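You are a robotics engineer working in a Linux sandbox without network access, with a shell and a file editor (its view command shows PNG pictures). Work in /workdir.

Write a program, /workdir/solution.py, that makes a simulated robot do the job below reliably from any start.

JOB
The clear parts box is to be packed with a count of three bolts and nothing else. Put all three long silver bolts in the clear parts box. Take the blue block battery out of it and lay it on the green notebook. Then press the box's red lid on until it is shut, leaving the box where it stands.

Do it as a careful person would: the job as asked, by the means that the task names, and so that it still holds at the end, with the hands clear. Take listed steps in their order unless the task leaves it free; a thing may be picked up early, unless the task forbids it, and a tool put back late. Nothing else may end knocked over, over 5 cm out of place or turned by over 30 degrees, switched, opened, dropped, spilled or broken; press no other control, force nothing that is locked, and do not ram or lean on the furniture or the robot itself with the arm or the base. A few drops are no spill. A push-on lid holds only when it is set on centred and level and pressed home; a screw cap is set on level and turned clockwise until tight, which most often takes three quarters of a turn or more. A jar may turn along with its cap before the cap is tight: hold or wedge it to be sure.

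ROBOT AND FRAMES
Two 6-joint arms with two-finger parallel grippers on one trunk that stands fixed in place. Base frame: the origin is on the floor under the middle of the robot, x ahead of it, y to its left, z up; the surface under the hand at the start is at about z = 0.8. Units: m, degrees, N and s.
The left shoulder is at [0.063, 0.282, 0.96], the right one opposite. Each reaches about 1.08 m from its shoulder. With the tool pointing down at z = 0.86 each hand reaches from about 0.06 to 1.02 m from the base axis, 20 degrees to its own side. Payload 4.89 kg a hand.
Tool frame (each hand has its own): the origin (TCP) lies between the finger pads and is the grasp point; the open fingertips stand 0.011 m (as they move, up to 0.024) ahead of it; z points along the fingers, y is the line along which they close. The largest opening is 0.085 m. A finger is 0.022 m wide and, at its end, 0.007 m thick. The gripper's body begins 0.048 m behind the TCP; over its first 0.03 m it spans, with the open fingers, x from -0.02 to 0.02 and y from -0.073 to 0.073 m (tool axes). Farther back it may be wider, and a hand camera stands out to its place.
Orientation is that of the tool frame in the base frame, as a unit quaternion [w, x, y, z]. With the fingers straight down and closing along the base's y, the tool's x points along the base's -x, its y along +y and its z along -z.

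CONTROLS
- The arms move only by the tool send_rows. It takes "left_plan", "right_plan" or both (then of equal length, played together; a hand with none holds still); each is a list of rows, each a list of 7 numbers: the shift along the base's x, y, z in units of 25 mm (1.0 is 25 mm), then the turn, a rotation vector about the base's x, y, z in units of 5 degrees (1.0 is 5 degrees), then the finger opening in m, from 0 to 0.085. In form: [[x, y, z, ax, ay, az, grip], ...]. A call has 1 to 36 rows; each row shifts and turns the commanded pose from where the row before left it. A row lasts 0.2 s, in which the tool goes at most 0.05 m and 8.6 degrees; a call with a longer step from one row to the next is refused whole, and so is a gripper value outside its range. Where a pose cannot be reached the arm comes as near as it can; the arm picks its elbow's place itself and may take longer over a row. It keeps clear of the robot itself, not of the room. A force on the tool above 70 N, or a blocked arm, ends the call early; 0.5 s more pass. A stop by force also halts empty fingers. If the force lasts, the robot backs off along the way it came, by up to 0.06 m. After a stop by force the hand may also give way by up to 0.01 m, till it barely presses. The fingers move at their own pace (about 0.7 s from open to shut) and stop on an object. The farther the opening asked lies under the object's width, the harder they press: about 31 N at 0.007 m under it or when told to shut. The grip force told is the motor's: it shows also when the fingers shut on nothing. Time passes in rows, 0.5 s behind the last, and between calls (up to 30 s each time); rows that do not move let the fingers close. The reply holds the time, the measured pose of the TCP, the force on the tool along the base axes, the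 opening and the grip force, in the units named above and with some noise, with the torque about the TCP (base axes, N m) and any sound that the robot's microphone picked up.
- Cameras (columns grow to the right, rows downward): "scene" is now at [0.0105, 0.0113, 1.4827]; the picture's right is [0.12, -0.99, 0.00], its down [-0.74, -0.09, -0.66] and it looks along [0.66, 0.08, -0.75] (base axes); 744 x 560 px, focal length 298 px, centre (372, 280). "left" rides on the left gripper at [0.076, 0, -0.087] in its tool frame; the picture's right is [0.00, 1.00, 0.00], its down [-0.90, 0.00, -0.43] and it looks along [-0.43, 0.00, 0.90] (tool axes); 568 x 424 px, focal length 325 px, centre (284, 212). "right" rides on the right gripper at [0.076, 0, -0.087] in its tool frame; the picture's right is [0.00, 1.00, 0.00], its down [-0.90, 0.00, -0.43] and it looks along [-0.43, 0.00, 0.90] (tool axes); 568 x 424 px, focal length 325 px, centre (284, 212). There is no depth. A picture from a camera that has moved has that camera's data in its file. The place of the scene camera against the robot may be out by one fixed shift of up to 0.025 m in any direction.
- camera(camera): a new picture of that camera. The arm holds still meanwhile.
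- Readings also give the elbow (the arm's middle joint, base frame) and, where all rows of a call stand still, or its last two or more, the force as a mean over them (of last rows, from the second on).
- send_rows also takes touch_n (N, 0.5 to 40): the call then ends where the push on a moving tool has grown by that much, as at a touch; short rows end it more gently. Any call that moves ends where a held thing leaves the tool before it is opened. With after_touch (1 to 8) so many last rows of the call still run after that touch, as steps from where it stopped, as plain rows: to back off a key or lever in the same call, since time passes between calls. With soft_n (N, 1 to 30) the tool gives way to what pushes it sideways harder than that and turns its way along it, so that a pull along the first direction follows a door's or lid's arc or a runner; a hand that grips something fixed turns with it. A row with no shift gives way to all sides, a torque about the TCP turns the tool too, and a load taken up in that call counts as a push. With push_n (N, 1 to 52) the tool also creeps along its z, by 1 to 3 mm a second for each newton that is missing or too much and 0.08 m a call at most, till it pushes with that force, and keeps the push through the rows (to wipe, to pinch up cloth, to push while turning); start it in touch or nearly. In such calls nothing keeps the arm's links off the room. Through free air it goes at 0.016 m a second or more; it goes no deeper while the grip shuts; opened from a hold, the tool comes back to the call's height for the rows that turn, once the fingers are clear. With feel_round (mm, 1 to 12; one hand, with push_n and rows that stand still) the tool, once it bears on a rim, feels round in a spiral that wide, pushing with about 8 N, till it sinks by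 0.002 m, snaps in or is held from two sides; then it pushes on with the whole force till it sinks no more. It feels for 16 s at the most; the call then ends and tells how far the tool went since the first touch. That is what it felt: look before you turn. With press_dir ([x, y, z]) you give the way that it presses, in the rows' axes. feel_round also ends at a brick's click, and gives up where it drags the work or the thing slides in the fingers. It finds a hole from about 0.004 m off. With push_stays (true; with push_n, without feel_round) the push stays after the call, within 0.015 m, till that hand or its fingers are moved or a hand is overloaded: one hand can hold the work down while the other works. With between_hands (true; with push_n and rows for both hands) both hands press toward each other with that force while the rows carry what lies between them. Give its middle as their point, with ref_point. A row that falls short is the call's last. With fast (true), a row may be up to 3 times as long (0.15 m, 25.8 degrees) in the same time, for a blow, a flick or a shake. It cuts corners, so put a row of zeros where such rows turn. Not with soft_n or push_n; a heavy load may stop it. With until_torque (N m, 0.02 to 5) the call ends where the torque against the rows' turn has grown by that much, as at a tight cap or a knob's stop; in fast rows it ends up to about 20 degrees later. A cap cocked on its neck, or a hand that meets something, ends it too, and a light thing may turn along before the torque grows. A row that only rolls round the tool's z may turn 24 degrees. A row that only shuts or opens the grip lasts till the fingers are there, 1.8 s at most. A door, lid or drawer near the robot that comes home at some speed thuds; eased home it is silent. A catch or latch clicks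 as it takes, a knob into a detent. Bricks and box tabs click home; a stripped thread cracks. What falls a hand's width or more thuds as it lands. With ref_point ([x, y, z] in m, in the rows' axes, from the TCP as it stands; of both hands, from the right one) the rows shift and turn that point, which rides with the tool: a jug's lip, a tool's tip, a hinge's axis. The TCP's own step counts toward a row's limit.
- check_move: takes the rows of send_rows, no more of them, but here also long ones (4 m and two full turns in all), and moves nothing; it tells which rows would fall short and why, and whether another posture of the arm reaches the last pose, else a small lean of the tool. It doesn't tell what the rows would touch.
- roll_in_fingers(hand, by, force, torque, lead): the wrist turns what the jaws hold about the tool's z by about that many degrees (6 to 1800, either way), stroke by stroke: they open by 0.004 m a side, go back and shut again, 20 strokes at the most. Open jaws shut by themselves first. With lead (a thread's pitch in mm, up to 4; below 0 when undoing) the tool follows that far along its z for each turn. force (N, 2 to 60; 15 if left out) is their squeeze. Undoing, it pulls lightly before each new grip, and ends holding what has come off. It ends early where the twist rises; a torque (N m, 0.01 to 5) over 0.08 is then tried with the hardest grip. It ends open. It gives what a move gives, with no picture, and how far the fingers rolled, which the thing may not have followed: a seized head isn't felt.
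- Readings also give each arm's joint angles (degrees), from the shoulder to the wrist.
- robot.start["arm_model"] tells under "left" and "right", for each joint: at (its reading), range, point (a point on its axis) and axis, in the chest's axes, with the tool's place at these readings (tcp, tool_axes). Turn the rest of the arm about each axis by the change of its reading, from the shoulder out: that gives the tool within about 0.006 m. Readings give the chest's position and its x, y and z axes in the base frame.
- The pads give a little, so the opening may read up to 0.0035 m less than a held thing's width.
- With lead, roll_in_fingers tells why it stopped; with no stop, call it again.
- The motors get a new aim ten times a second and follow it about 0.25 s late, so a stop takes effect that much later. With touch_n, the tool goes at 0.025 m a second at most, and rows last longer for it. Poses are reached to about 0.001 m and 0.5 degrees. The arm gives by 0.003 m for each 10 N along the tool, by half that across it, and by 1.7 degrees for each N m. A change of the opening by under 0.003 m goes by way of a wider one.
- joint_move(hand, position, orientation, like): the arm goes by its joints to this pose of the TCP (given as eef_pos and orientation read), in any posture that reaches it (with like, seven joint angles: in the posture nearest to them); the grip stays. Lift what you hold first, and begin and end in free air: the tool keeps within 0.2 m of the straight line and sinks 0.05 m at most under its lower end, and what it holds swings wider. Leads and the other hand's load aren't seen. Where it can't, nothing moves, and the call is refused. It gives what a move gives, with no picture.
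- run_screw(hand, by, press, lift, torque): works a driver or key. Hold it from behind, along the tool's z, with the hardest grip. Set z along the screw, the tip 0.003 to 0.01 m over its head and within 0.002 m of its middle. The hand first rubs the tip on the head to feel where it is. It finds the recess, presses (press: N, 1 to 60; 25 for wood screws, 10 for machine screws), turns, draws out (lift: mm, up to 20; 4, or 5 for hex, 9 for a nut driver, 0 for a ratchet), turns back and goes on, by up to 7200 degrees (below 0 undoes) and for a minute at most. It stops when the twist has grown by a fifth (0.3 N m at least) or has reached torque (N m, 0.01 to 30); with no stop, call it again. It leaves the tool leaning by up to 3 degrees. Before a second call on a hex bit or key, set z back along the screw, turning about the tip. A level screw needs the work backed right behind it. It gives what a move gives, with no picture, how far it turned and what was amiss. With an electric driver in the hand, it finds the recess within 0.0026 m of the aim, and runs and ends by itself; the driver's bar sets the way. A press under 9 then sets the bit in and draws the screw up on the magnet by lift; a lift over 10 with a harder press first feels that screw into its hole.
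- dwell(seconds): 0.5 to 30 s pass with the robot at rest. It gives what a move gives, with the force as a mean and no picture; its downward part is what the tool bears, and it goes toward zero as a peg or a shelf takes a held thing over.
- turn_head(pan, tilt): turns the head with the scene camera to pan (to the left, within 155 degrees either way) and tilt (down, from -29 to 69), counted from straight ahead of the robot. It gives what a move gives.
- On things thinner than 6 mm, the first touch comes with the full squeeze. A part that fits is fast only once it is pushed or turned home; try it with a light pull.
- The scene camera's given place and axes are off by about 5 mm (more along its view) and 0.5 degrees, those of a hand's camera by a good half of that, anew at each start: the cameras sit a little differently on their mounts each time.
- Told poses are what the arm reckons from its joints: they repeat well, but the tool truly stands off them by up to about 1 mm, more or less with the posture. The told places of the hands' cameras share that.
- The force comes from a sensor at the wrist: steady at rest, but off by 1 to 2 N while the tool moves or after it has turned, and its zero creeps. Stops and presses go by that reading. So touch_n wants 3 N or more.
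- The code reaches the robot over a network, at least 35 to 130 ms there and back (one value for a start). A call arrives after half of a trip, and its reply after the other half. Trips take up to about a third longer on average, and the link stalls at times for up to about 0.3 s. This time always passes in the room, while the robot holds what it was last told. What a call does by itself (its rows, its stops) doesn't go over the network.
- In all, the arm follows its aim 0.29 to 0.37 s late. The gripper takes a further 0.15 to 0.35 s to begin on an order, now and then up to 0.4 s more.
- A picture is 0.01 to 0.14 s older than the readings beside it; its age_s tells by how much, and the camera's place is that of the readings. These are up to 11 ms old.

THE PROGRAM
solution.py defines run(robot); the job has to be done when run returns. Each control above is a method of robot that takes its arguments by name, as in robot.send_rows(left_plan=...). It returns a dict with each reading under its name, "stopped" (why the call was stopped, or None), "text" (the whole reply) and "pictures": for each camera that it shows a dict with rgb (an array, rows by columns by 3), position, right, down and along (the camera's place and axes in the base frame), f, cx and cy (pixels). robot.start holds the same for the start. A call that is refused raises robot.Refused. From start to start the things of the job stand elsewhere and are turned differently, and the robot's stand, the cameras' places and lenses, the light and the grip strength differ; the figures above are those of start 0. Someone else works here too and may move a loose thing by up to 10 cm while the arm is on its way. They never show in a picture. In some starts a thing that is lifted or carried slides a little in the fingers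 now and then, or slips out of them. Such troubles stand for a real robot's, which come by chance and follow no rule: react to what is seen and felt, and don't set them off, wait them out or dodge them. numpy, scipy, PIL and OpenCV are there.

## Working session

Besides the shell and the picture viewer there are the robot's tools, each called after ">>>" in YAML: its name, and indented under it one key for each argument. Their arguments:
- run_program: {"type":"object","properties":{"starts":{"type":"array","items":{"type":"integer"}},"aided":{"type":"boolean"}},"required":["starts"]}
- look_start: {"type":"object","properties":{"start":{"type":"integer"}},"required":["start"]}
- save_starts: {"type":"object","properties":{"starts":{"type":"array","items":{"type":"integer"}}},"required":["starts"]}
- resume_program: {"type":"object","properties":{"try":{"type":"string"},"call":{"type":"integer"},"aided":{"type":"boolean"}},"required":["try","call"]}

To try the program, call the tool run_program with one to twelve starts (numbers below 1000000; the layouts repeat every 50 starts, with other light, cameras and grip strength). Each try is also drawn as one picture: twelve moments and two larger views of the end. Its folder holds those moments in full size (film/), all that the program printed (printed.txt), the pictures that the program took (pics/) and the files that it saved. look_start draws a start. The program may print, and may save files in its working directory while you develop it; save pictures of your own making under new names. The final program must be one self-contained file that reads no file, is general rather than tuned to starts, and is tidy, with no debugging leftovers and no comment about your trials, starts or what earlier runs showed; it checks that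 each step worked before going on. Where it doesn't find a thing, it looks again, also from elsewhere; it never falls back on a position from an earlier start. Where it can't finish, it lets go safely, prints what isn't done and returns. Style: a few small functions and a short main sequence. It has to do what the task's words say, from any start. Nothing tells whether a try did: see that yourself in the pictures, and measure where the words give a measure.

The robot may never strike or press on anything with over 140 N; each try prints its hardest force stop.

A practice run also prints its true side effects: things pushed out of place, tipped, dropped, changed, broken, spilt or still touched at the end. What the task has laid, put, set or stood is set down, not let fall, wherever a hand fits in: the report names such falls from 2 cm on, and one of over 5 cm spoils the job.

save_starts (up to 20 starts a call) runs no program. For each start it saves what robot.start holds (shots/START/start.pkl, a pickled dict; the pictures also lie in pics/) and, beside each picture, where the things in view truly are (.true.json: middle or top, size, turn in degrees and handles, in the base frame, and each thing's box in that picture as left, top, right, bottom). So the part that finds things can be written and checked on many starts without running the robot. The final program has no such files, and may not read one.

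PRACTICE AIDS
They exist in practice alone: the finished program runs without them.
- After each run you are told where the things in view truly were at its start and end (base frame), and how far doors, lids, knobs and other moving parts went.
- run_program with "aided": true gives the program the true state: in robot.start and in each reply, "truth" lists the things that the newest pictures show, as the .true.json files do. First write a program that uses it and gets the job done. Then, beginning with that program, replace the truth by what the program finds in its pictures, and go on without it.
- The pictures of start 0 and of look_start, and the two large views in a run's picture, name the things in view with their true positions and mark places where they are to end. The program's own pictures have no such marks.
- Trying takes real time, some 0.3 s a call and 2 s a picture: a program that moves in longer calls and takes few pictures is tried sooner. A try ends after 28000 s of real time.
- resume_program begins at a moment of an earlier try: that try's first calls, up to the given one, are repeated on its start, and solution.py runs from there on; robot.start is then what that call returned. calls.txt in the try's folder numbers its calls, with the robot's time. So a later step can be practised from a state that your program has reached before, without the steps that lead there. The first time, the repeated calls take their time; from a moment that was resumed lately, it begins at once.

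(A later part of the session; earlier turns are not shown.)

```bash
cd /workdir && sed -n 400,800p core.py; cat dev.py; cat sum.sh det.sh ed.py
```

```text
        return self.look()


def doubt(hand, things, grip, opening):
    """Above zero for a grip that lacks room or has missed before."""
    missed = sum(apart(grip, miss) < 0.007 and abs(grip[:3, 0] @ miss[:3, 0]) > 0.9 for miss in hand.misses)
    return 0.01 * missed - min(round(room(things, grip, opening), 3), 0.002)


def choose_grip(hand, things, grips):
    """Of (grip, opening) pairs in order of preference, the least doubtful one in reach."""
    for grip, opening in sorted(grips, key=lambda pair: doubt(hand, things, *pair)):
        if hand.reaches(grip) and hand.reaches(drawn_back(grip)):
            return grip, opening
    raise Trouble("a thing lies out of reach")


# Finding

def spot(robot, name):
    """A thing's rough place, from the head camera."""
    guesses = [pose((x, y, TABLE)) for x, y in product(np.arange(0.4, 1.1, 0.2), np.arange(-0.5, 0.6, 0.2))]
    for pan in (0, -25, 25):
        robot.turn_head(pan=pan, tilt=42)
        score, frame = best_match(Picture(robot.camera(camera="scene")["pictures"]["scene"]), name, guesses, 0.1)
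        if score > 0.68:
            return frame
    raise Trouble(f"the {name} is not to be seen")


def locate(hand, things, name, height, heading=135, along=0):
    """Measure a thing from above a point on its long axis, following it if it has moved; gives the picture."""
    for _ in range(5):
        picture = hand.view(things[name] @ pose((along, 0, 0)), height, heading)
        lifts, free = ((0, 0.02, 0.045), ANY_POSE) if name == "lid" else ((0,), ON_TABLE)
        score, frame = best_match(picture, name, [pose((*things[name][:2, 3], TABLE + lift)) for lift in lifts], 0.15)
        if score < 0.45:
            hand.travel(tool((0.5, 0.35, 1.15)))
            things[name] = spot(hand.robot, name)
            continue
        centred = apart(frame, things[name]) < 0.025
        things[name] = outward(fit([picture], name, frame, free)[1])
        if centred:
            return picture
    raise Trouble(f"the {name} could not be measured")


def surroundings(things):
    """Places, each with a heading for the hand, whose views cover the bench around the notebook and the box."""
    middle = pose((things["notebook"] + things["box"])[:3, 3] / 2, yaw_of(things["box"]))
    lanes = ((0, 135), (-0.1, 45), (0.07, 90))
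    return [(middle @ pose((x, y, 0)), heading) for y, heading in lanes for x in (0, 0.12, -0.12, 0.24, -0.24)]


def survey(hand, things):
    """Find the things, and learn from three views of the lid how the camera truly sits on the hand."""
    Hand(hand.robot, "right").travel(tool((0.35, -0.55, 1.1)))
    hand.travel(tool((0.5, 0.35, 1.15)))
    things.update({name: spot(hand.robot, name) for name in ("box", "notebook", "lid")})
    for _ in range(4):
        pictures = [locate(hand, things, "lid", *view) for view in ((0.3, -135), (0.23, 20), (0.26, 110))]
        agreement, things["lid"] = fit(pictures, "lid", pose((*things["lid"][:2, 3], TABLE), yaw_of(things["lid"])), ON_TABLE + MOUNT)
        if agreement > 0.85:
            hand.mount = inv(pictures[0].told) @ pictures[0].frame
            return
    raise Trouble("the views of the lid do not agree")


# The bolts

def loose_bolts(things, picture, near, half, least):
    """Bolts outside the box. The farther from it and from the notebook, the clearer one has to be."""
    for score, bolt in find_bolts(picture, grounded(things, near), half):
        off_box, off_notebook = (beside(things, name, bolt[:3, 3]) for name in ("box", "notebook"))
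        if off_box > 0 and score > max(least, 0.4 + 1.6 * min(off_box, off_notebook, 0.15)):
            yield grounded(things, bolt)


def confirm_bolt(hand, things, sighted):
    """The same bolt as measured from straight above, or None."""
    for heading in (110, 20):
        for bolt in loose_bolts(things, hand.view(sighted, 0.22, heading), sighted, 0.016, 0.4):
            if abs(bolt[:3, 0] @ sighted[:3, 0]) > 0.95:
                return bolt
    return None


def next_bolt(hand, things):
    """A bolt outside the box, looked for on the notebook first and then all around; None if there is none."""
    def views():
        yield locate(hand, things, "notebook", 0.34, 110), things["notebook"]
        yield from ((hand.view(near, 0.27, heading), near) for near, heading in surroundings(things))

    def misses(bolt):
        return sum(apart(bolt, miss) < 0.016 for miss in hand.misses)

    for picture, near in views():
        for sighted in sorted(loose_bolts(things, picture, near, 0.16, 0.5), key=misses):
            bolt = confirm_bolt(hand, things, sighted) if misses(sighted) < 8 else None
            if bolt is not None:
                return bolt
    return None


def bolt_grips(bolt):
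    """Across the shank if there is room, else askew, else end to end."""
    styles = ((0, 0.02), (0, 0.012), (35, 0.032), (-35, 0.032), (90, 0.06))
    for lean, (skew, opening), shift, flip in product((0, -9, 9, -25, 25), styles, (0, 0.008, -0.008), (0, -180)):
        tips = tool(bolt[:3, 3], yaw_of(bolt @ pose(yaw=skew), 60) + flip, lean) @ pose((shift, 0, 0))
        lowest = place(tips, [[-0.011, 0, 0], [0.011, 0, 0]])[:, 2].min()
        if bolt[2, 3] - lowest < 0.002:
            yield raised(tips, bolt[2, 3] - lowest) @ inv(fingertips(opening)), opening


def way_in(things, grip, opening):
    """The way to a grip: where the fingers have no room to come down on it, they come in from the side."""
    def clearance(entry):
        return min(room(things, raised(entry, height), opening) for height in (0, 0.05))

    if clearance(grip) > 0.012:
        return [grip]
    asides = [pose(away * pose(yaw=yaw)[:3, 0]) @ grip for away, yaw in product((0.018, 0.03), range(0, 360, 30))]
    aside = max(asides, key=lambda entry: min(clearance(entry), 0.015) - 0.3 * apart(entry, grip))
    return [aside, 1.1 * grip - 0.1 * aside, grip]


def pick_bolt(hand, things, bolt):
    """Feel for the ground beside the bolt, pinch it and lift it; True if it is held."""
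    grip, hand.opening = choose_grip(hand, things, bolt_grips(bolt))
    way = [raised(point, 0.008) for point in way_in(things, grip, hand.opening)]
    hand.hover(way[0])
    if not hand.feel(*way, step=0.005, force=6):
        hand.feel(raised(grip, -0.016), step=0.002)
    return hand.seize("bolt", grip, 0.002) and hand.move(way[0]) and hand.hover(way[0]) and hand.holds()


def put_bolt(hand, things, slot):
    """Lower the held bolt to the box's floor beside the battery; False if it was lost on the way."""
    for _ in range(3):
        release = things["box"] @ tool((slot, 0, BOX_FLOOR + 0.01), 90, -20) @ inv(fingertips(0))
        if not hand.hover(release) or not hand.holds():
            break
        if fit([hand.look()], "box", things["box"], ON_TABLE, (8, 4))[0] > 0.75:
            hand.feel(release, step=0.005)
            return hand.frame()[2, 3] < TABLE + RIM
        locate(hand, things, "box", 0.3)
    return False


def lay_aside(hand, things):
    """Set a bolt that is held end to end on the notebook, where it can be taken across."""
    goal = pose((*(things["notebook"] - hand.frame())[:2, 3], 0)) @ hand.frame()
    if hand.move(goal):
        hand.feel(raised(goal, TABLE - goal[2, 3]), step=0.005)


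def box_floor(hand, things, battery_at):
    """How far each millimetre of the box's floor stands out from its surroundings; infinite at the battery."""
    picture = locate(hand, things, "box", 0.24, along=battery_at)
    view = np.nan_to_num(picture.flat(raised(things["box"], BOX_FLOOR + 0.003), 0.082, 0.001)[0][40:-40])
    view = cv2.GaussianBlur(view, (0, 0), 0.8)
    shade, blue = np.log(view.mean(2) + 15), picture.tint(view, "battery")
    battery = cv2.dilate(blue, np.ones((11, 11))) > np.median(blue) + 25
    return np.where(battery, np.inf, abs(shade - ndimage.median_filter(shade, 21)))


def pack_bolts(hand, things):
    """A bolt that slips on the way counts only if something new lies in the box and none is to be found outside."""
    locate(hand, things, "box", 0.3)
    _, battery = find_battery(hand, things, things["box"])
    battery_at = (inv(things["box"]) @ battery)[0, 3]
    floor, put, fell_in = box_floor(hand, things, battery_at), 0, 0
    for _ in range(24):
        bolt = next_bolt(hand, things) if put < BOLTS else None
        if bolt is None:
            break
        held, delivered = pick_bolt(hand, things, bolt), False
        if held and hand.gap() > 0.02:
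            lay_aside(hand, things)
        elif held:
            delivered = put_bolt(hand, things, battery_at - np.copysign(0.053 - 0.004 * put, battery_at))
        slipped = hand.let_go() and not delivered
        before, floor = floor, box_floor(hand, things, battery_at)
        new_area = np.sum(np.isfinite(floor) & (floor > cv2.dilate(before, None) + 0.06))
        put, fell_in = put + delivered, fell_in + (slipped and new_area > 20)
        log("CHANGE", delivered, new_area)
    if bolt is not None or put + fell_in < BOLTS:
        raise Trouble(f"only {put + fell_in} of the {BOLTS} bolts are known to be in the box")


# The battery

def battery_in(picture, guess):
    """How well the battery's best fitting body (standing or lying) agrees with the picture, its pose and that body."""
    found = [(0, guess, None)]
    for body in (name for name in BODIES if "battery" in name):
        score, frame = match(picture, body, guess, 0.16, 0.0015)
        if score > 0.55:
            agreement, frame = fit([picture], body, frame, ON_TABLE, (8, 6, 4))
            found.append((score + agreement, outward(frame), body))
    return max(found, key=lambda option: option[0])


def find_battery(hand, things, near):
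    """The battery's body and pose, seen from straight above it; looks near a place first, then all around."""
    for battery, heading in [(near, 135)] + surroundings(things):
        for height in (0.28, 0.22, 0.22):
            guess = grounded(things, pose((*battery[:2, 3], TABLE)))
            score, battery, body = battery_in(hand.view(guess, height, heading), guess)
            if body is None:
                break
            if score > 1.15 and apart(battery, guess) < 0.015:
                return body, battery
    raise Trouble("the battery is not to be seen")


def battery_grips(body, battery):
    """A standing battery is taken aslant where there is room, so that the hand can tip it flat; else from above."""
    length, width, _, height = BODIES[body][-1]
    aslant = list(product([-0.003], [28], (-90, 90, 0, 180))) if body == "standing battery" else []
    from_above = list(product((0, -0.005, 0.005, -0.01, 0.01), (0, -12, 12, -22, 22), (0, 180, 90, -90)))
    for shift, lean, yaw in aslant + from_above:
        span = length if yaw % 180 else width
        tips = battery @ pose(yaw=yaw) @ tool((shift, 0, height - 0.013), 0, lean)
        yield tips @ inv(fingertips(span)), 1.2 * span + 0.006


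def slide_battery(hand, things, body, battery):
    """With the shut fingers on its top, slide the battery to the middle of the box and square it with the walls."""
    box = things["box"]
    skew = (yaw_of(battery) - yaw_of(box) + 45) % 90 - 45
    point = place(0.85 * battery + 0.15 * box, (0, 0, BODIES[body][-1][3]))
    start, hand.opening = choose_grip(hand, things, [(pressing(point, skew / 2, lean), 0) for lean in (3, 16, 28)])
    if hand.hover(start) and hand.feel(raised(start, -0.008), step=0.005):
        hand.move(pose((*box[:2, 3], point[2]), -skew) @ pose(-point) @ hand.frame(), step=0.005, push_n=4)


def lay_battery(hand, things, body, battery):
    """Carry the battery to the notebook, no higher than need be, and lay it down; False if it was missed or lost."""
    grip, hand.opening = choose_grip(hand, things, battery_grips(body, battery))
    lies_in_box = body != "standing battery" and beside(things, "box", battery[:3, 3]) < 0
    if lies_in_box and doubt(hand, things, grip, hand.opening) > 0:
        slide_battery(hand, things, body, battery)
        return False
    hand.travel(drawn_back(grip))
    hand.feel(grip, step=0.005)
    if not hand.seize("battery", grip, 0.014):
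        return False
    half = BODIES[body][-1][3] / 2
    middle, target = place(battery, (0, 0, half)), place(things["notebook"], (0, 0, 0.022))
    line = np.linspace((*middle[:2], TABLE + RIM), (*target[:2], TABLE + RIM), 12)
    line[beside(things, "box", line) < 0.045, 2] += half + 0.01
    goal = tool(target, 100, -62 if tilt_of(grip) > 25 else 0) @ pose(-place(inv(hand.frame()), middle))
    lifted, *way = [pose(point - middle) @ hand.frame() for point in line]
    carried = hand.move(lifted) and hand.move(*way, raised(goal, 0.025)) and hand.holds()
    return carried and hand.feel(raised(goal, -0.012)) and hand.holds()


def move_battery(hand, things, laid=False):
    near = things["notebook" if laid else "box"]
    for _ in range(16):
        locate(hand, things, "notebook" if laid else "box", 0.33)
        body, battery = find_battery(hand, things, near)
        if laid and body != "standing battery" and beside(things, "notebook", battery[:3, 3]) < -0.02:
            return
        laid, near = lay_battery(hand, things, body, battery), hand.frame()
        hand.let_go()
    raise Trouble("the battery does not lie on the notebook")


# The lid

# In the lid's frame: the fingers pinch the side edges of one end tab, the hand leaning back for reach.
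TAB_GRIP = tool((-0.082, 0, 0.006), 180, -12) @ pose((-0.011, 0, 0)) @ inv(fingertips(0.05))
# The lid's way onto the rim: x, y, depth (mm), pitch, roll. The near tab and then one long side dip
# first and are drawn against the wall, which centres the lid on the box before it goes level.
SEATING = [(-3, 0, -9, -3, 0), (-3, 0, 0, -3, 0), (3, 0, 0, -3, 0), (3, 0, 5, 0, 0), (2, -3, 5, 0, 4),
           (2, -3, 10, 0, 4), (2, 3, 10, 0, 4), (2, 3, 14, 0, 0), (0, 0, 14, 0, 0), (0, 0, 22, 0, 0)]


def pick_lid(hand, things):
    """Pinch the lid by an end tab; False if it has moved meanwhile or was missed."""
    grips = [(things["lid"] @ pose(yaw=yaw) @ TAB_GRIP, 0.065) for yaw in (0, 180)]
    grip, hand.opening = choose_grip(hand, things, grips)
    hand.hover(grip)
    agreement, lid = fit([hand.look()], "lid", grip @ inv(TAB_GRIP), ON_TABLE)
    if agreement < 0.7:
        return False
    hand.feel(lid @ raised(TAB_GRIP, 0.03), step=0.005)
    hand.feel(lid @ TAB_GRIP)
    for opening in (0.056, 0.052):
        hand.grip(opening)
    return hand.seize("lid", grip, 0.047) and hand.gap() < 0.053


def carry_lid(hand, held, goals):
    """Bring the lid to each goal, measuring after each how it sits in the tool frame; None if it is lost."""
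    for goal in goals:
        if held is None or not hand.move(goal @ inv(held), step=0.025) or hand.gap() < 0.04:
            return None
        agreement, lid = fit([hand.look(blanked=())], "lid", hand.frame() @ held, ANY_POSE, (40, 30, 16, 8, 4, 4))
        if agreement > 0.6:
            held = inv(hand.frame()) @ lid
    return held


def seated(things, lid):
    on_box = inv(things["box"]) @ lid
    return norm(on_box[:2, 3]) < 0.008 and tilt_of(on_box) < 2 and abs(on_box[2, 3] - LID_RESTING) < 0.003


def set_lid_on(hand, things, rest):
    """Set the held lid on the box, or back at its resting place if it will not seat."""
    rim, lid, held = raised(things["box"], RIM), hand.frame() @ inv(TAB_GRIP), inv(TAB_GRIP)
    near = rim @ pose((-0.2, 0, 0.035))
    way = [raised(lid, max(near[2, 3] - lid[2, 3], 0.04))] + [near] * int(apart(lid, rim) > 0.22)
    for nudged in (rim, rim @ pose((0.0015, 0.001, 0))):
        held, way = carry_lid(hand, held, way + [raised(nudged, 0.03)]), []
        if held is None:
            return
        first, *others = [nudged @ pose((x / 1000, y / 1000, 0), 0, *tilt) @ pose((0, 0, -depth / 1000)) @ inv(held)
                          for x, y, depth, *tilt in SEATING]
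        hand.move(first, step=0.005)
        if hand.feel(*others, step=0.0025, force=4) and seated(things, hand.frame() @ held):
            return
    held = carry_lid(hand, held, [raised(rim, 0.03), near, raised(rest, 0.07)])
    if held is not None:
        hand.feel(raised(rest, -0.005) @ inv(held), step=0.005)


def press_lid(hand, things):
    """Press the lid's middle with the shut fingers; True if it snapped."""
    goal, hand.opening = pressing(place(things["lid"], (0, 0, 0.023))), 0
    hand.travel(raised(goal, 0.02))
    hand.feel(raised(goal, -0.022), step=0.002, force=35)
    snapped = "snap" in str(hand.reply.get("heard"))
    hand.hover(goal)
    return snapped


def close_box(hand, things):
    rest, snapped, presses = things["lid"], False, 0
    for _ in range(12):
        locate(hand, things, "lid", 0.33, -135)
        if seated(things, things["lid"]):
            if snapped or presses > 1 and things["lid"][2, 3] < TABLE + LID_RESTING - 0.001:
                return
            snapped, presses = press_lid(hand, things), presses + 1
            continue
        if apart(things["lid"], things["box"]) > 0.14:
            locate(hand, things, "box", 0.29, -135)
        if pick_lid(hand, things):
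            set_lid_on(hand, things, rest)
            things["lid"] = hand.frame() @ inv(TAB_GRIP)
        hand.let_go()
    raise Trouble("the lid did not snap shut")


STEPS = [("finding the things", survey), ("putting the bolts in the box", pack_bolts),
         ("laying the battery on the notebook", move_battery), ("shutting the lid", close_box),
         ("checking the battery", lambda hand, things: move_battery(hand, things, laid=True))]


def run(robot):
    hand, things = Hand(robot, "left"), {}
    for number, (_, step) in enumerate(STEPS):
        try:
            step(hand, things)
        except (Trouble, robot.Refused) as trouble:
            print(f"Stopped: {trouble}. Not done: " + ", ".join(name for name, _ in STEPS[number:]) + ".")
            break
    hand.let_go()


# ---- development wrapper ----
import pickle, time, traceback
np.set_printoptions(suppress=True, precision=1, linewidth=220)
def log(*a): print(*a, file=open('log.txt', 'a'))
def fmt(v):
    if isinstance(v, np.ndarray) and v.shape == (4, 4):
        a = heading_and_tilt(v)[:3] if v[2, 2] < -0.2 else Rotation.from_matrix(v[:3, :3]).as_euler('ZYX', degrees=True)
        return '<%.1f %.1f %.1f|%.1f %.1f %.1f>' % (*v[:3, 3] * 1000, *a)
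    if isinstance(v, (list, tuple)): return '[' + ' '.join(map(fmt, v)) + ']'
    if isinstance(v, (float, np.floating)): return '%.4g' % v
    if isinstance(v, (Picture, Hand, dict)): return ''
    return str(v)
SHOTS, STATE = [], {'truth': [], 'seen': []}
def traced(name, show=()):
    f = globals()[name]
    def g(*a, **k):
        r = f(*a, **k); log(name, *[fmt(a[i]) for i in show], '->', fmt(r)); return r
    globals()[name] = g
for n, s in dict(fit=[1], find_bolts=[], choose_grip=[], pick_bolt=[], put_bolt=[], find_battery=[], lay_battery=[], pick_lid=[], carry_lid=[], seated=[1], press_lid=[]).items():
    if n in globals(): traced(n, s)
_move, _grip, _look = Hand.move, Hand.grip, Hand.look
def move(self, *goals, **k):
    ok = _move(self, *goals, **k); r = self.reply; s = r['stopped'] or ''
    log('  t%.0f' % r['clock'], 'feel' if 'touch_n' in k else 'move', fmt(self.frame()), 'err', (self.frame() - goals[-1])[:3, 3] * 1000, 'gap', self.gap(), 'F', np.round(r[self.side + '_force']), 'TOUCH' if 'as was asked' in s else 'SLIP' if 'left the tool' in s else s[:90], r.get('heard') or '')
    return ok
def grip(self, o):
    g = _grip(self, o); log('  grip %.4f ->' % o, g, 'F', np.round(self.reply[self.side + '_force']), self.reply['stopped'] or '', self.reply.get('heard') or ''); return g
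def look(self, **k):
    STATE['hand'] = self; p = _look(self, **k)
    SHOTS.append((traceback.extract_stack()[-2].name + '<' + traceback.extract_stack()[-3].name, STATE['shot'], STATE['truth'], self.frame()[:3, 3], self.frame()[:3, :3], self.gap(), self.mount))
    log('  look #%d' % (len(SHOTS) - 1), SHOTS[-1][0])
    return p
Hand.move, Hand.grip, Hand.look = move, grip, look
class Spy:
    def __init__(s, r): s.r = r
    def __getattr__(s, n): return getattr(s.r, n)
    def camera(s, camera):
        o = s.r.camera(camera=camera); STATE['shot'] = o['pictures'][camera]; STATE['truth'] = o.get('truth') or []
        for t in STATE['truth']:
            if t['name'] in ('lid', 'long bolt', 'block battery', 'notebook', 'clear parts box') and 'yaw' in t:
                k = (t['name'], t['centre'], t['yaw'], t['tilt'])
                if k not in STATE['seen']: STATE['seen'].append(k); log('      TRUE', *k)
        return o
_run = run
def run(robot):
    t0 = time.process_time()
    try: globals().get('experiment', _run)(Spy(robot))
    finally:
        log('cpu', round(time.process_time() - t0), 'shots', len(SHOTS)); pickle.dump(SHOTS, open('shots.pkl', 'wb'))
#!/bin/bash
for d in "$@"; do echo "== $d"; grep -E "^(pick_|put_|lay_|press_|seated|find_batt|CHANGE|cpu|RESULT)|SLIP|stopped" runs/$d/log.txt | sed -E 's/ err .* gap/ gap/; s/_bolt -> True//; s/ -> True/+/; s/ -> False/-/; s/find_battery -> \[(\w+) .*/\1/; s/^seated <\S+ \S+ (\S+)\|.*>/z\1/; s/CHANGE (.)\w+ /\1/; s/\|.*SLIP/> SLIP/' | cut -c1-100 | tr '\n' ';'; echo; done
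#!/bin/bash
grep -E "choose|TOUCH|grip 0.0000|SLIP|TRUE ($1)|RESULT|CHANGE|^find_batt" | sed -E 's/ err .* gap/ gap/; s/ +/ /g; s/ -?0.0 -?0.0>/>/g; s/\|.*TOUCH/ T/; s/ F \[.*\]//; s/TRUE long bolt/B/; s/TRUE block battery/BAT/; s/TRUE clear parts box/BOX/; s/find_battery ->//; s/ battery//; s/choose_grip ->/G/; s/grip 0.0000 ->/g/' | cut -c1-70 | tr '\n' ';'; echo
import re
class Ed:
    def __init__(s,f='core.py'): s.f=f; s.s=open(f).read()
    def r(s,a,b):
        assert s.s.count(a)==1,(s.s.count(a),a); s.s=s.s.replace(a,b)
    def fn(s,name,new):
        m=re.search(r'^def %s\(.*?(?=\n\n\n|\Z)'%name,s.s,re.S|re.M); s.s=s.s[:m.start()]+new.strip('\n')+s.s[m.end():]
    def __enter__(s): return s
    def __exit__(s,t,*a):
        if t is None: open(s.f,'w').write(s.s)
```

```bash
cd /workdir && cat core.py dev.py > solution.py && python -c "import solution"
```

```text
(no output)
```

>>> run_program:
  starts: [50,53,57,62,64,65]
  aided: true

```text
start 50: the program ran to its end; ended at 280 s after 206 calls; force stops 0; side effects: none; picture: runs/044_start50/film.png
truly, at the start (base frame, m): long bolt middle [0.63, -0.009, 0.817], turned 127.0 degrees; clear parts box middle [0.87, 0.12, 0.83], turned -135.0 degrees; long bolt middle [0.69, -0.09, 0.817], turned 127.0 degrees; long bolt middle [0.694, 0.038, 0.817], turned 127.0 degrees; block battery middle [0.845, 0.095, 0.828], turned -135.0 degrees; notebook middle [0.693, -0.027, 0.806], turned -143.0 degrees; lid middle [0.583, -0.216, 0.818], turned -135.0 degrees; hand brush middle [0.462, -0.169, 0.818], turned -132.0 degrees; pliers middle [0.638, -0.327, 0.808], turned -143.0 degrees; cross screwdriver middle [0.788, -0.18, 0.815], turned -131.0 degrees; black fan lead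 middle [0.801, -0.369, 0.802]; insulating tape middle [0.643, -0.502, 0.809], turned -135.0 degrees
truly, at the end (base frame, m): clear parts box middle [0.87, 0.121, 0.83], turned -135.0 degrees; block battery middle [0.689, -0.026, 0.822], turned -170.0 degrees; notebook middle [0.693, -0.027, 0.806], turned -143.0 degrees; lid middle [0.87, 0.121, 0.859], turned -135.0 degrees; cross screwdriver middle [0.788, -0.18, 0.815], turned -131.0 degrees; spare servo middle [0.926, -0.085, 0.821], turned -150.0 degrees; hand brush middle [0.462, -0.169, 0.818], turned -132.0 degrees; pliers middle [0.638, -0.327, 0.808], turned -143.0 degrees; spare servo middle [1.004, -0.085, 0.821], turned -110.0 degrees; insulating tape middle [0.643, -0.502, 0.809], turned -135.0 degrees; burnt out servo middle [0.979, -0.166, 0.82], turned -127.0 degrees
truly, parts that move: fan rotor turns from 0 (shut) to 360 (open) degrees: 0 at the start, 0 to 0 on the way, 0 at the end; top tool cabinet drawer slides from 0 (shut) to 315 (open) mm: 0 at the start, 0 to 0 on the way, 0 at the end; second tool cabinet drawer slides from 0 (shut) to 315 (open) mm: 0 at the start, 0 to 0 on the way, 0 at the end; board socket slides from 0 (shut) to 0 (open) mm: -0 at the start, -0 to -0 on the way, -0 at the end
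The fingers missed the bolt.

start 53: the program ran to its end; ended at 280 s after 214 calls; force stops 0; side effects: none; picture: runs/044_start53/film.png
truly, at the start (base frame, m): long bolt middle [0.712, 0.001, 0.817], turned 136.0 degrees; clear parts box middle [0.976, 0.156, 0.83], turned -135.0 degrees; long bolt middle [0.784, -0.069, 0.817], turned 136.0 degrees; long bolt middle [0.768, 0.058, 0.817], turned 136.0 degrees; block battery middle [0.951, 0.131, 0.828], turned -135.0 degrees; notebook middle [0.777, -0.006, 0.806], turned -134.0 degrees; hand brush middle [0.568, -0.133, 0.818], turned -132.0 degrees; lid middle [0.689, -0.18, 0.818], turned -135.0 degrees; pliers middle [0.744, -0.291, 0.808], turned -143.0 degrees; insulating tape middle [0.75, -0.467, 0.809], turned -135.0 degrees
truly, at the end (base frame, m): clear parts box middle [0.975, 0.157, 0.83], turned -135.0 degrees; block battery middle [0.774, -0.006, 0.822], turned 10.0 degrees; notebook middle [0.777, -0.006, 0.806], turned -134.0 degrees; cross screwdriver middle [0.894, -0.145, 0.815], turned -131.0 degrees; lid middle [0.975, 0.157, 0.859], turned -135.0 degrees; hand brush middle [0.568, -0.133, 0.818], turned -132.0 degrees; spare servo middle [1.032, -0.049, 0.821], turned -150.0 degrees; pliers middle [0.744, -0.291, 0.808], turned -143.0 degrees; spare servo middle [1.11, -0.049, 0.821], turned -110.0 degrees; burnt out servo middle [1.085, -0.131, 0.82], turned -127.0 degrees
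truly, parts that move: fan rotor turns from 0 (shut) to 360 (open) degrees: 0 at the start, 0 to 0 on the way, 0 at the end; top tool cabinet drawer slides from 0 (shut) to 315 (open) mm: 0 at the start, 0 to 0 on the way, 0 at the end; upper arm link turns from 15 (shut) to 165 (open) degrees: 42.8 at the start, 42.8 to 42.8 on the way, 42.8 at the end; second tool cabinet drawer slides from 0 (shut) to 315 (open) mm: 0 at the start, 0 to 0 on the way, 0 at the end
The fingers missed the bolt.

start 57: the program ran to its end; ended at 396 s after 236 calls; force stops 0; side effects: none; picture: runs/044_start57/film.png
truly, at the start (base frame, m): long bolt middle [0.672, 0.035, 0.817], turned 141.0 degrees; clear parts box middle [0.905, 0.156, 0.83], turned -135.0 degrees; long bolt middle [0.749, -0.028, 0.817], turned 141.0 degrees; long bolt middle [0.722, 0.098, 0.817], turned 141.0 degrees; block battery middle [0.88, 0.131, 0.828], turned -135.0 degrees; notebook middle [0.737, 0.034, 0.806], turned -129.0 degrees; lid middle [0.619, -0.18, 0.818], turned -135.0 degrees; hand brush middle [0.498, -0.133, 0.818], turned -132.0 degrees; pliers middle [0.674, -0.291, 0.808], turned -143.0 degrees; cross screwdriver middle [0.824, -0.145, 0.815], turned -131.0 degrees; black fan lead middle [0.836, -0.333, 0.802]; insulating tape middle [0.679, -0.467, 0.809], turned -135.0 degrees
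truly, at the end (base frame, m): clear parts box middle [0.908, 0.156, 0.83], turned -135.0 degrees; block battery middle [0.734, 0.033, 0.822], turned 10.0 degrees; notebook middle [0.737, 0.034, 0.806], turned -129.0 degrees; lid middle [0.909, 0.156, 0.861], turned -135.0 degrees; hex key middle [1.015, 0.053, 0.802], turned -125.0 degrees; wire offcut middle [1.024, 0.015, 0.801], turned -55.0 degrees; spare servo middle [0.962, -0.049, 0.821], turned -150.0 degrees; spare servo middle [1.039, -0.049, 0.821], turned -110.0 degrees; square usb plug middle [1.157, 0.081, 0.809], turned -133.0 degrees; burnt out servo middle [1.015, -0.131, 0.82], turned -127.0 degrees; cross screwdriver middle [0.824, -0.145, 0.815], turned -131.0 degrees; controller board middle [1.191, 0.035, 0.807], turned -133.0 degrees; breadboard middle [1.175, -0.031, 0.804], turned -129.0 degrees; black banana plug middle [0.952, -0.223, 0.804], turned -135.0 degrees; shoulder servo lead middle [1.276, -0.056, 0.876]; elbow servo lead middle [1.327, 0.018, 0.912]
truly, parts that move: fan rotor turns from 0 (shut) to 360 (open) degrees: 0 at the start, 0 to 0 on the way, 0 at the end; top tool cabinet drawer slides from 0 (shut) to 315 (open) mm: 0 at the start, 0 to 0 on the way, 0 at the end; second tool cabinet drawer slides from 0 (shut) to 315 (open) mm: 0 at the start, 0 to 0 on the way, 0 at the end; board socket slides from 0 (shut) to 0 (open) mm: -0 at the start, -0 to -0 on the way, -0 at the end
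The battery slipped out of the fingers.
Stopped: the lid did not snap shut. Not done: shutting the lid, checking the battery.

start 62: the program ran to its end; ended at 476 s after 319 calls; force stops 0; side effects: tub was pushed out of place; brush was pushed out of place; notebook was pushed out of place; picture: runs/044_start62/film.png
truly, at the start (base frame, m): long bolt middle [0.749, -0.08, 0.817], turned -141.0 degrees; clear parts box middle [0.94, 0.12, 0.83], turned -135.0 degrees; long bolt middle [0.826, -0.016, 0.817], turned -141.0 degrees; long bolt middle [0.698, -0.018, 0.817], turned -141.0 degrees; block battery middle [0.916, 0.095, 0.828], turned -135.0 degrees; notebook middle [0.763, -0.016, 0.806], turned -50.0 degrees; hand brush middle [0.533, -0.169, 0.818], turned -132.0 degrees; lid middle [0.654, -0.216, 0.818], turned -135.0 degrees; pliers middle [0.709, -0.327, 0.808], turned -143.0 degrees
truly, at the end (base frame, m): clear parts box middle [0.802, 0.026, 0.83], turned -113.0 degrees; block battery middle [0.665, -0.082, 0.822], turned -168.0 degrees; notebook middle [0.664, -0.082, 0.806], turned -58.0 degrees; lid middle [0.802, 0.026, 0.859], turned 67.0 degrees; hand brush middle [0.483, -0.203, 0.818], turned -115.0 degrees; cross screwdriver middle [0.859, -0.18, 0.815], turned -131.0 degrees; pliers middle [0.709, -0.327, 0.808], turned -143.0 degrees
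truly, parts that move: fan rotor turns from 0 (shut) to 360 (open) degrees: 0 at the start, 0 to 0 on the way, 0 at the end; top tool cabinet drawer slides from 0 (shut) to 315 (open) mm: 0 at the start, 0 to 0 on the way, 0 at the end; second tool cabinet drawer slides from 0 (shut) to 315 (open) mm: 0 at the start, 0 to 0 on the way, 0 at the end
The bolt slipped out of the fingers.
The fingers missed the battery.
The fingers missed the lid.

start 64: the program ran to its end; ended at 271 s after 186 calls; force stops 0; side effects: none; picture: runs/044_start64/film.png
truly, at the start (base frame, m): clear parts box middle [0.905, 0.156, 0.83], turned -135.0 degrees; long bolt middle [0.685, 0.075, 0.817], turned -45.0 degrees; long bolt middle [0.698, -0.052, 0.817], turned -45.0 degrees; block battery middle [0.88, 0.131, 0.828], turned -135.0 degrees; notebook middle [0.69, 0.013, 0.806], turned 45.0 degrees; lid middle [0.619, -0.18, 0.818], turned -135.0 degrees; hand brush middle [0.498, -0.133, 0.818], turned -132.0 degrees; pliers middle [0.673, -0.291, 0.808], turned -143.0 degrees; cross screwdriver middle [0.824, -0.145, 0.815], turned -131.0 degrees; insulating tape middle [0.679, -0.467, 0.809], turned -135.0 degrees
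truly, at the end (base frame, m): clear parts box middle [0.904, 0.154, 0.83], turned -136.0 degrees; block battery middle [0.692, 0.018, 0.822], turned -170.0 degrees; notebook middle [0.69, 0.013, 0.806], turned 45.0 degrees; lid middle [0.904, 0.154, 0.859], turned -136.0 degrees; cross screwdriver middle [0.824, -0.145, 0.815], turned -131.0 degrees; hand brush middle [0.498, -0.133, 0.818], turned -132.0 degrees; spare servo middle [0.962, -0.049, 0.821], turned -150.0 degrees; pliers middle [0.673, -0.291, 0.808], turned -143.0 degrees; spare servo middle [1.039, -0.049, 0.821], turned -110.0 degrees; insulating tape middle [0.679, -0.467, 0.809], turned -135.0 degrees; burnt out servo middle [1.015, -0.131, 0.82], turned -127.0 degrees
truly, parts that move: top tool cabinet drawer slides from 0 (shut) to 315 (open) mm: 0 at the start, 0 to 0 on the way, 0 at the end; fan rotor turns from 0 (shut) to 360 (open) degrees: 0 at the start, 0 to 0 on the way, 0 at the end; second tool cabinet drawer slides from 0 (shut) to 315 (open) mm: 0 at the start, 0 to 0 on the way, 0 at the end

start 65: the program ran to its end; ended at 271 s after 203 calls; force stops 0; side effects: none; picture: runs/044_start65/film.png
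truly, at the start (base frame, m): long bolt middle [0.815, 0.082, 0.817], turned -36.0 degrees; clear parts box middle [0.94, 0.191, 0.83], turned -135.0 degrees; long bolt middle [0.734, 0.141, 0.817], turned -36.0 degrees; long bolt middle [0.768, 0.017, 0.817], turned -36.0 degrees; block battery middle [0.916, 0.166, 0.828], turned -135.0 degrees; notebook middle [0.75, 0.08, 0.806], turned 54.0 degrees; hand brush middle [0.533, -0.098, 0.818], turned -132.0 degrees; lid middle [0.654, -0.145, 0.818], turned -135.0 degrees; pliers middle [0.709, -0.256, 0.808], turned -143.0 degrees
truly, at the end (base frame, m): clear parts box middle [0.941, 0.19, 0.83], turned -135.0 degrees; block battery middle [0.752, 0.084, 0.822], turned 11.0 degrees; notebook middle [0.75, 0.08, 0.806], turned 54.0 degrees; lid middle [0.941, 0.19, 0.859], turned -135.0 degrees; cross screwdriver middle [0.859, -0.109, 0.815], turned -131.0 degrees; spare servo middle [0.997, -0.014, 0.821], turned -150.0 degrees; hand brush middle [0.533, -0.098, 0.818], turned -132.0 degrees; hex key middle [1.05, 0.089, 0.802], turned -125.0 degrees; pliers middle [0.709, -0.256, 0.808], turned -143.0 degrees; spare servo middle [1.075, -0.014, 0.821], turned -110.0 degrees; burnt out servo middle [1.05, -0.095, 0.82], turned -127.0 degrees
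truly, parts that move: fan rotor turns from 0 (shut) to 360 (open) degrees: 0 at the start, 0 to 0 on the way, 0 at the end; top tool cabinet drawer slides from 0 (shut) to 315 (open) mm: 0 at the start, 0 to 0 on the way, 0 at the end; second tool cabinet drawer slides from 0 (shut) to 315 (open) mm: 0 at the start, 0 to 0 on the way, 0 at the end; board socket slides from 0 (shut) to 0 (open) mm: -0 at the start, -0 to -0 on the way, -0 at the end
The fingers missed the bolt.
```

```bash
cd /workdir && ./sum.sh 044_start{50,53,57,62,64,65}; grep -n -B6 -A2 "^press_lid" runs/044_start57/log.txt | cut -c1-200 | head -60
```

```text
== 044_start50
standing;pick_bolt-;F1;pick;put;T309;pick;put;T202;pick;put;T113;standing;lay_battery+;standing;lay_battery+;flat;z799.3-;pick_lid+;z842.9+;z841.7+;press_lid+;z840.6+;flat;cpu 15 shots 41;
== 044_start53
standing;pick_bolt-;F0;pick;put;T321;pick;put;T268;pick;put;T67;standing;lay_battery+;standing;lay_battery+;flat;z799.4-;pick_lid+;z842.9+;z841.9+;press_lid+;z840.3+;flat;cpu 15 shots 40;
== 044_start57
standing;pick;put;T342;pick;put;T156;pick;put;T190;standing;lay_battery-;standing;lay_battery+;flat;z799.5-;pick_lid+;z842.7+;z842.1+;press_lid-;z842.0+;press_lid-;z842.1+;press_lid-;z842.0+;press_lid-;z842.1+;press_lid-;z842.0+;press_lid-;z841.7+;press_lid-;z842.0+;press_lid-;z842.0+;press_lid-;z841.9+;press_lid-;z841.9+;press_lid-;cpu 15 shots 45;
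== 044_start62
standing;pick;put;T278;pick;  t84 move <813.2 53.9 912.4> SLIP ;put_bolt-;F0;pick;put;T255;pick;put;T228;standing;lay_battery+;standing;lay_battery-;standing;lay_battery+;standing;lay_battery+;flat;z799.7-;pick_lid-;z799.5-;pick_lid+;z811.8-;pick_lid+;z808.2-;pick_lid+;z843.0+;z841.3+;press_lid+;z840.4+;flat;cpu 18 shots 58;
== 044_start64
standing;pick;put;T292;pick;put;T348;pick;put;T161;standing;lay_battery+;standing;lay_battery+;flat;z798.8-;pick_lid+;z842.7+;z841.2+;press_lid+;z840.1+;flat;cpu 14 shots 37;
== 044_start65
standing;pick;put;T257;pick;put;T328;pick_bolt-;F0;pick;put;T154;standing;lay_battery+;standing;lay_battery+;flat;z799.2-;pick_lid+;z843.1+;z841.3+;press_lid+;z840.3+;flat;cpu 15 shots 40;
218-  look #34 view<locate
219-fit lid -> [1 <905.5 156.1 842.1|45.2 0.0 0.0>]
220-seated <905.5 156.1 842.1|45.2 0.0 0.0> -> True
221-  t226 move <909.3 155.9 910.1|-0.2 -0.1 -16.1> err [-0.1 -0.2 -1.1] gap 0.0 F [-2. -2. -6.]  
222-  t230 feel <908.7 155.7 890.2|0.2 0.0 -16.8> err [-0.7 -0.4 21. ] gap 0.0 F [-4.  2. 32.]  
223-  t232 move <909.0 157.1 911.4|0.2 -0.1 -15.6> err [ -0.4   1.  -19.8] gap 0.0 F [0. 0. 0.]  
224:press_lid -> False
225-  t236 move <870.0 120.2 1026.0|-135.4 10.6 -10.8> err [ 0.5  0.1 -0.3] gap 0.0848 F [2. 2. 5.]  
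226-      TRUE long bolt [0.914, 0.167, 0.807] 136.0 30
--
229-  look #35 view<locate
230-fit lid -> [1 <905.7 155.9 842.0|45.2 0.0 -0.3>]
231-seated <905.7 155.9 842.0|45.2 0.0 -0.3> -> True
232-  t241 move <909.5 156.9 911.0|0.2 0.1 -16.0> err [-0.1  0.9 -0.1] gap 0.0 F [ 0. -0.  0.]  
233-  t246 feel <909.7 156.6 890.1|0.1 0.1 -16.7> err [ 0.1  0.6 21. ] gap 0.0 F [-5.  1. 34.]  
234-  t247 move <909.1 155.7 910.2|-0.3 -0.0 -15.6> err [ -0.5  -0.3 -20.9] gap 0.0 F [ 0. -1. -2.]  
235:press_lid -> False
236-  t252 move <869.7 120.4 1026.4|-134.8 11.0 -10.8> err [-0.   0.4  0.1] gap 0.0848 F [0. 2. 5.]  
237-  look #36 view<locate
238-fit lid -> [1 <905.7 155.8 842.1|45.2 0.1 -0.1>]
239-seated <905.7 155.8 842.1|45.2 0.1 -0.1> -> True
240-  t257 move <910.1 155.7 910.1|0.0 0.0 -16.0> err [ 0.4 -0.2 -1.1] gap 0.0 F [ 0. -0. -0.]  
241-  t262 feel <909.7 155.8 890.1|0.0 -0.1 -16.6> err [-0.  -0.1 20.9] gap 0.0 F [-4.  2. 32.]  
242-  t263 move <909.9 155.8 911.3|0.0 0.0 -15.6> err [  0.2  -0.1 -19.9] gap 0.0 F [ 0. -0. -1.]  
243:press_lid -> False
244-  t268 move <869.7 119.9 1025.3|-135.3 10.5 -11.0> err [-0.1  0.1 -1. ] gap 0.0851 F [2. 2. 5.]  
245-      TRUE lid [0.907, 0.156, 0.861] -135.0 0
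246-  look #37 view<locate
247-fit lid -> [1 <906.3 156.0 842.0|45.2 0.1 -0.1>]
248-seated <906.3 156.0 842.0|45.2 0.1 -0.1> -> True
249-  t272 move <909.5 155.9 911.4|0.2 -0.1 -16.0> err [-0.7 -0.1  0.3] gap 0.0 F [-0.  1.  0.]  
250-  t278 feel <909.6 155.4 890.0|0.1 -0.2 -16.6> err [-0.6 -0.6 20.9] gap 0.0 F [-4.  1. 32.]  
251-  t279 move <909.6 157.0 910.4|-0.5 0.3 -15.3> err [ -0.6   1.  -20.7] gap 0.0 F [ 0.  0. -0.]  
252:press_lid -> False
253-  t283 move <870.0 119.1 1026.7|-134.7 10.3 -10.4> err [-0.3 -0.9  0.4] gap 0.0851 F [1. 2. 5.]  
254-      TRUE long bolt [0.915, 0.166, 0.807] 136.0 30
--
257-  look #38 view<locate
258-fit lid -> [1 <906.6 156.0 842.1|45.2 0.0 -0.1>]
259-seated <906.6 156.0 842.1|45.2 0.0 -0.1> -> True
260-  t288 move <910.4 154.9 911.5|-0.1 -0.0 -15.9> err [-0.1 -1.1  0.3] gap 0.0 F [ 1. -1.  1.]  
261-  t293 feel <910.2 155.6 890.0|0.2 -0.2 -16.4> err [-0.3 -0.4 20.8] gap 0.0 F [-4.  1. 32.]  
262-  t294 move <910.8 157.8 909.5|-0.2 0.2 -15.7> err [  0.3   1.8 -21.7] gap 0.0 F [ 1.  0. -0.]  
263:press_lid -> False
264-  t300 move <870.2 119.4 1026.5|-134.9 10.5 -10.7> err [-0.4 -0.6  0.2] gap 0.0851 F [2. 2. 4.]  
265-      TRUE long bolt [0.915, 0.167, 0.807] 136.0 30
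--
269-  look #39 view<locate
270-fit lid -> [1 <906.7 156.0 842.0|45.2 0.1 -0.1>]
271-seated <906.7 156.0 842.0|45.2 0.1 -0.1> -> True
272-  t305 move <909.9 155.8 910.8|0.1 -0.1 -15.7> err [-0.7 -0.3 -0.3] gap 0.0 F [-0.  0. -0.]  
273-  t310 feel <910.8 155.3 890.0|0.0 -0.1 -16.6> err [ 0.2 -0.8 20.9] gap 0.0 F [-5.  2. 32.]  
274-  t311 move <910.1 156.1 910.7|-0.1 0.2 -15.7> err [ -0.5   0.  -20.4] gap 0.0 F [ 0.  0. -1.]  
275:press_lid -> False
276-  t316 move <870.4 120.3 1025.7|-134.9 10.8 -10.7> err [-0.3  0.2 -0.6] gap 0.0848 F [1. 2. 4.]  
277-  look #40 view<locate
278-fit lid -> [1 <906.4 156.2 841.7|45.2 0.1 0.0>]
279-seated <906.4 156.2 841.7|45.2 0.1 0.0> -> True
280-  t321 move <910.1 156.1 911.9|0.2 0.0 -16.1> err [-0.3 -0.1  1.1] gap 0.0 F [-0. -0. -1.]  
281-  t326 feel <910.3 155.6 890.9|-0.2 -0.1 -16.2> err [-0.1 -0.6 22.1] gap 0.0 F [0. 0. 3.] TOUCH 
```

```bash
cd /workdir && grep -n "TRUE clear" runs/044_start62/log.txt; grep -n "lay_battery\|find_battery" runs/044_start62/log.txt
```

```text
4:      TRUE clear parts box [0.94, 0.12, 0.83] -135.0 0
173:      TRUE clear parts box [0.798, 0.023, 0.83] -115.0 0
196:      TRUE clear parts box [0.799, 0.024, 0.83] -115.0 0
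298:      TRUE clear parts box [0.802, 0.026, 0.83] -113.0 0
372:      TRUE clear parts box [0.802, 0.026, 0.83] -114.0 0
24:  look #4 view<find_battery
28:  look #5 view<find_battery
31:find_battery -> [standing battery <916.0 95.5 804.0|45.1 0.0 0.0>]
153:  look #23 view<find_battery
157:  look #24 view<find_battery
160:find_battery -> [standing battery <915.9 94.6 804.0|44.8 0.0 0.0>]
168:lay_battery -> True
185:  look #27 view<find_battery
188:find_battery -> [standing battery <762.9 -9.6 800.0|-82.2 0.0 0.0>]
192:lay_battery -> False
206:  look #30 view<find_battery
209:  look #31 view<find_battery
211:find_battery -> [standing battery <764.1 -10.1 804.0|-81.7 0.0 0.0>]
219:lay_battery -> True
227:  look #33 view<find_battery
230:find_battery -> [standing battery <659.7 -83.2 813.0|9.5 0.0 0.0>]
238:lay_battery -> True
246:  look #35 view<find_battery
251:  look #36 view<find_battery
255:find_battery -> [flat battery <660.0 -83.7 813.0|-79.8 0.0 0.0>]
392:  look #57 view<find_battery
396:find_battery -> [flat battery <665.7 -83.9 813.0|-77.6 0.0 0.0>]
```

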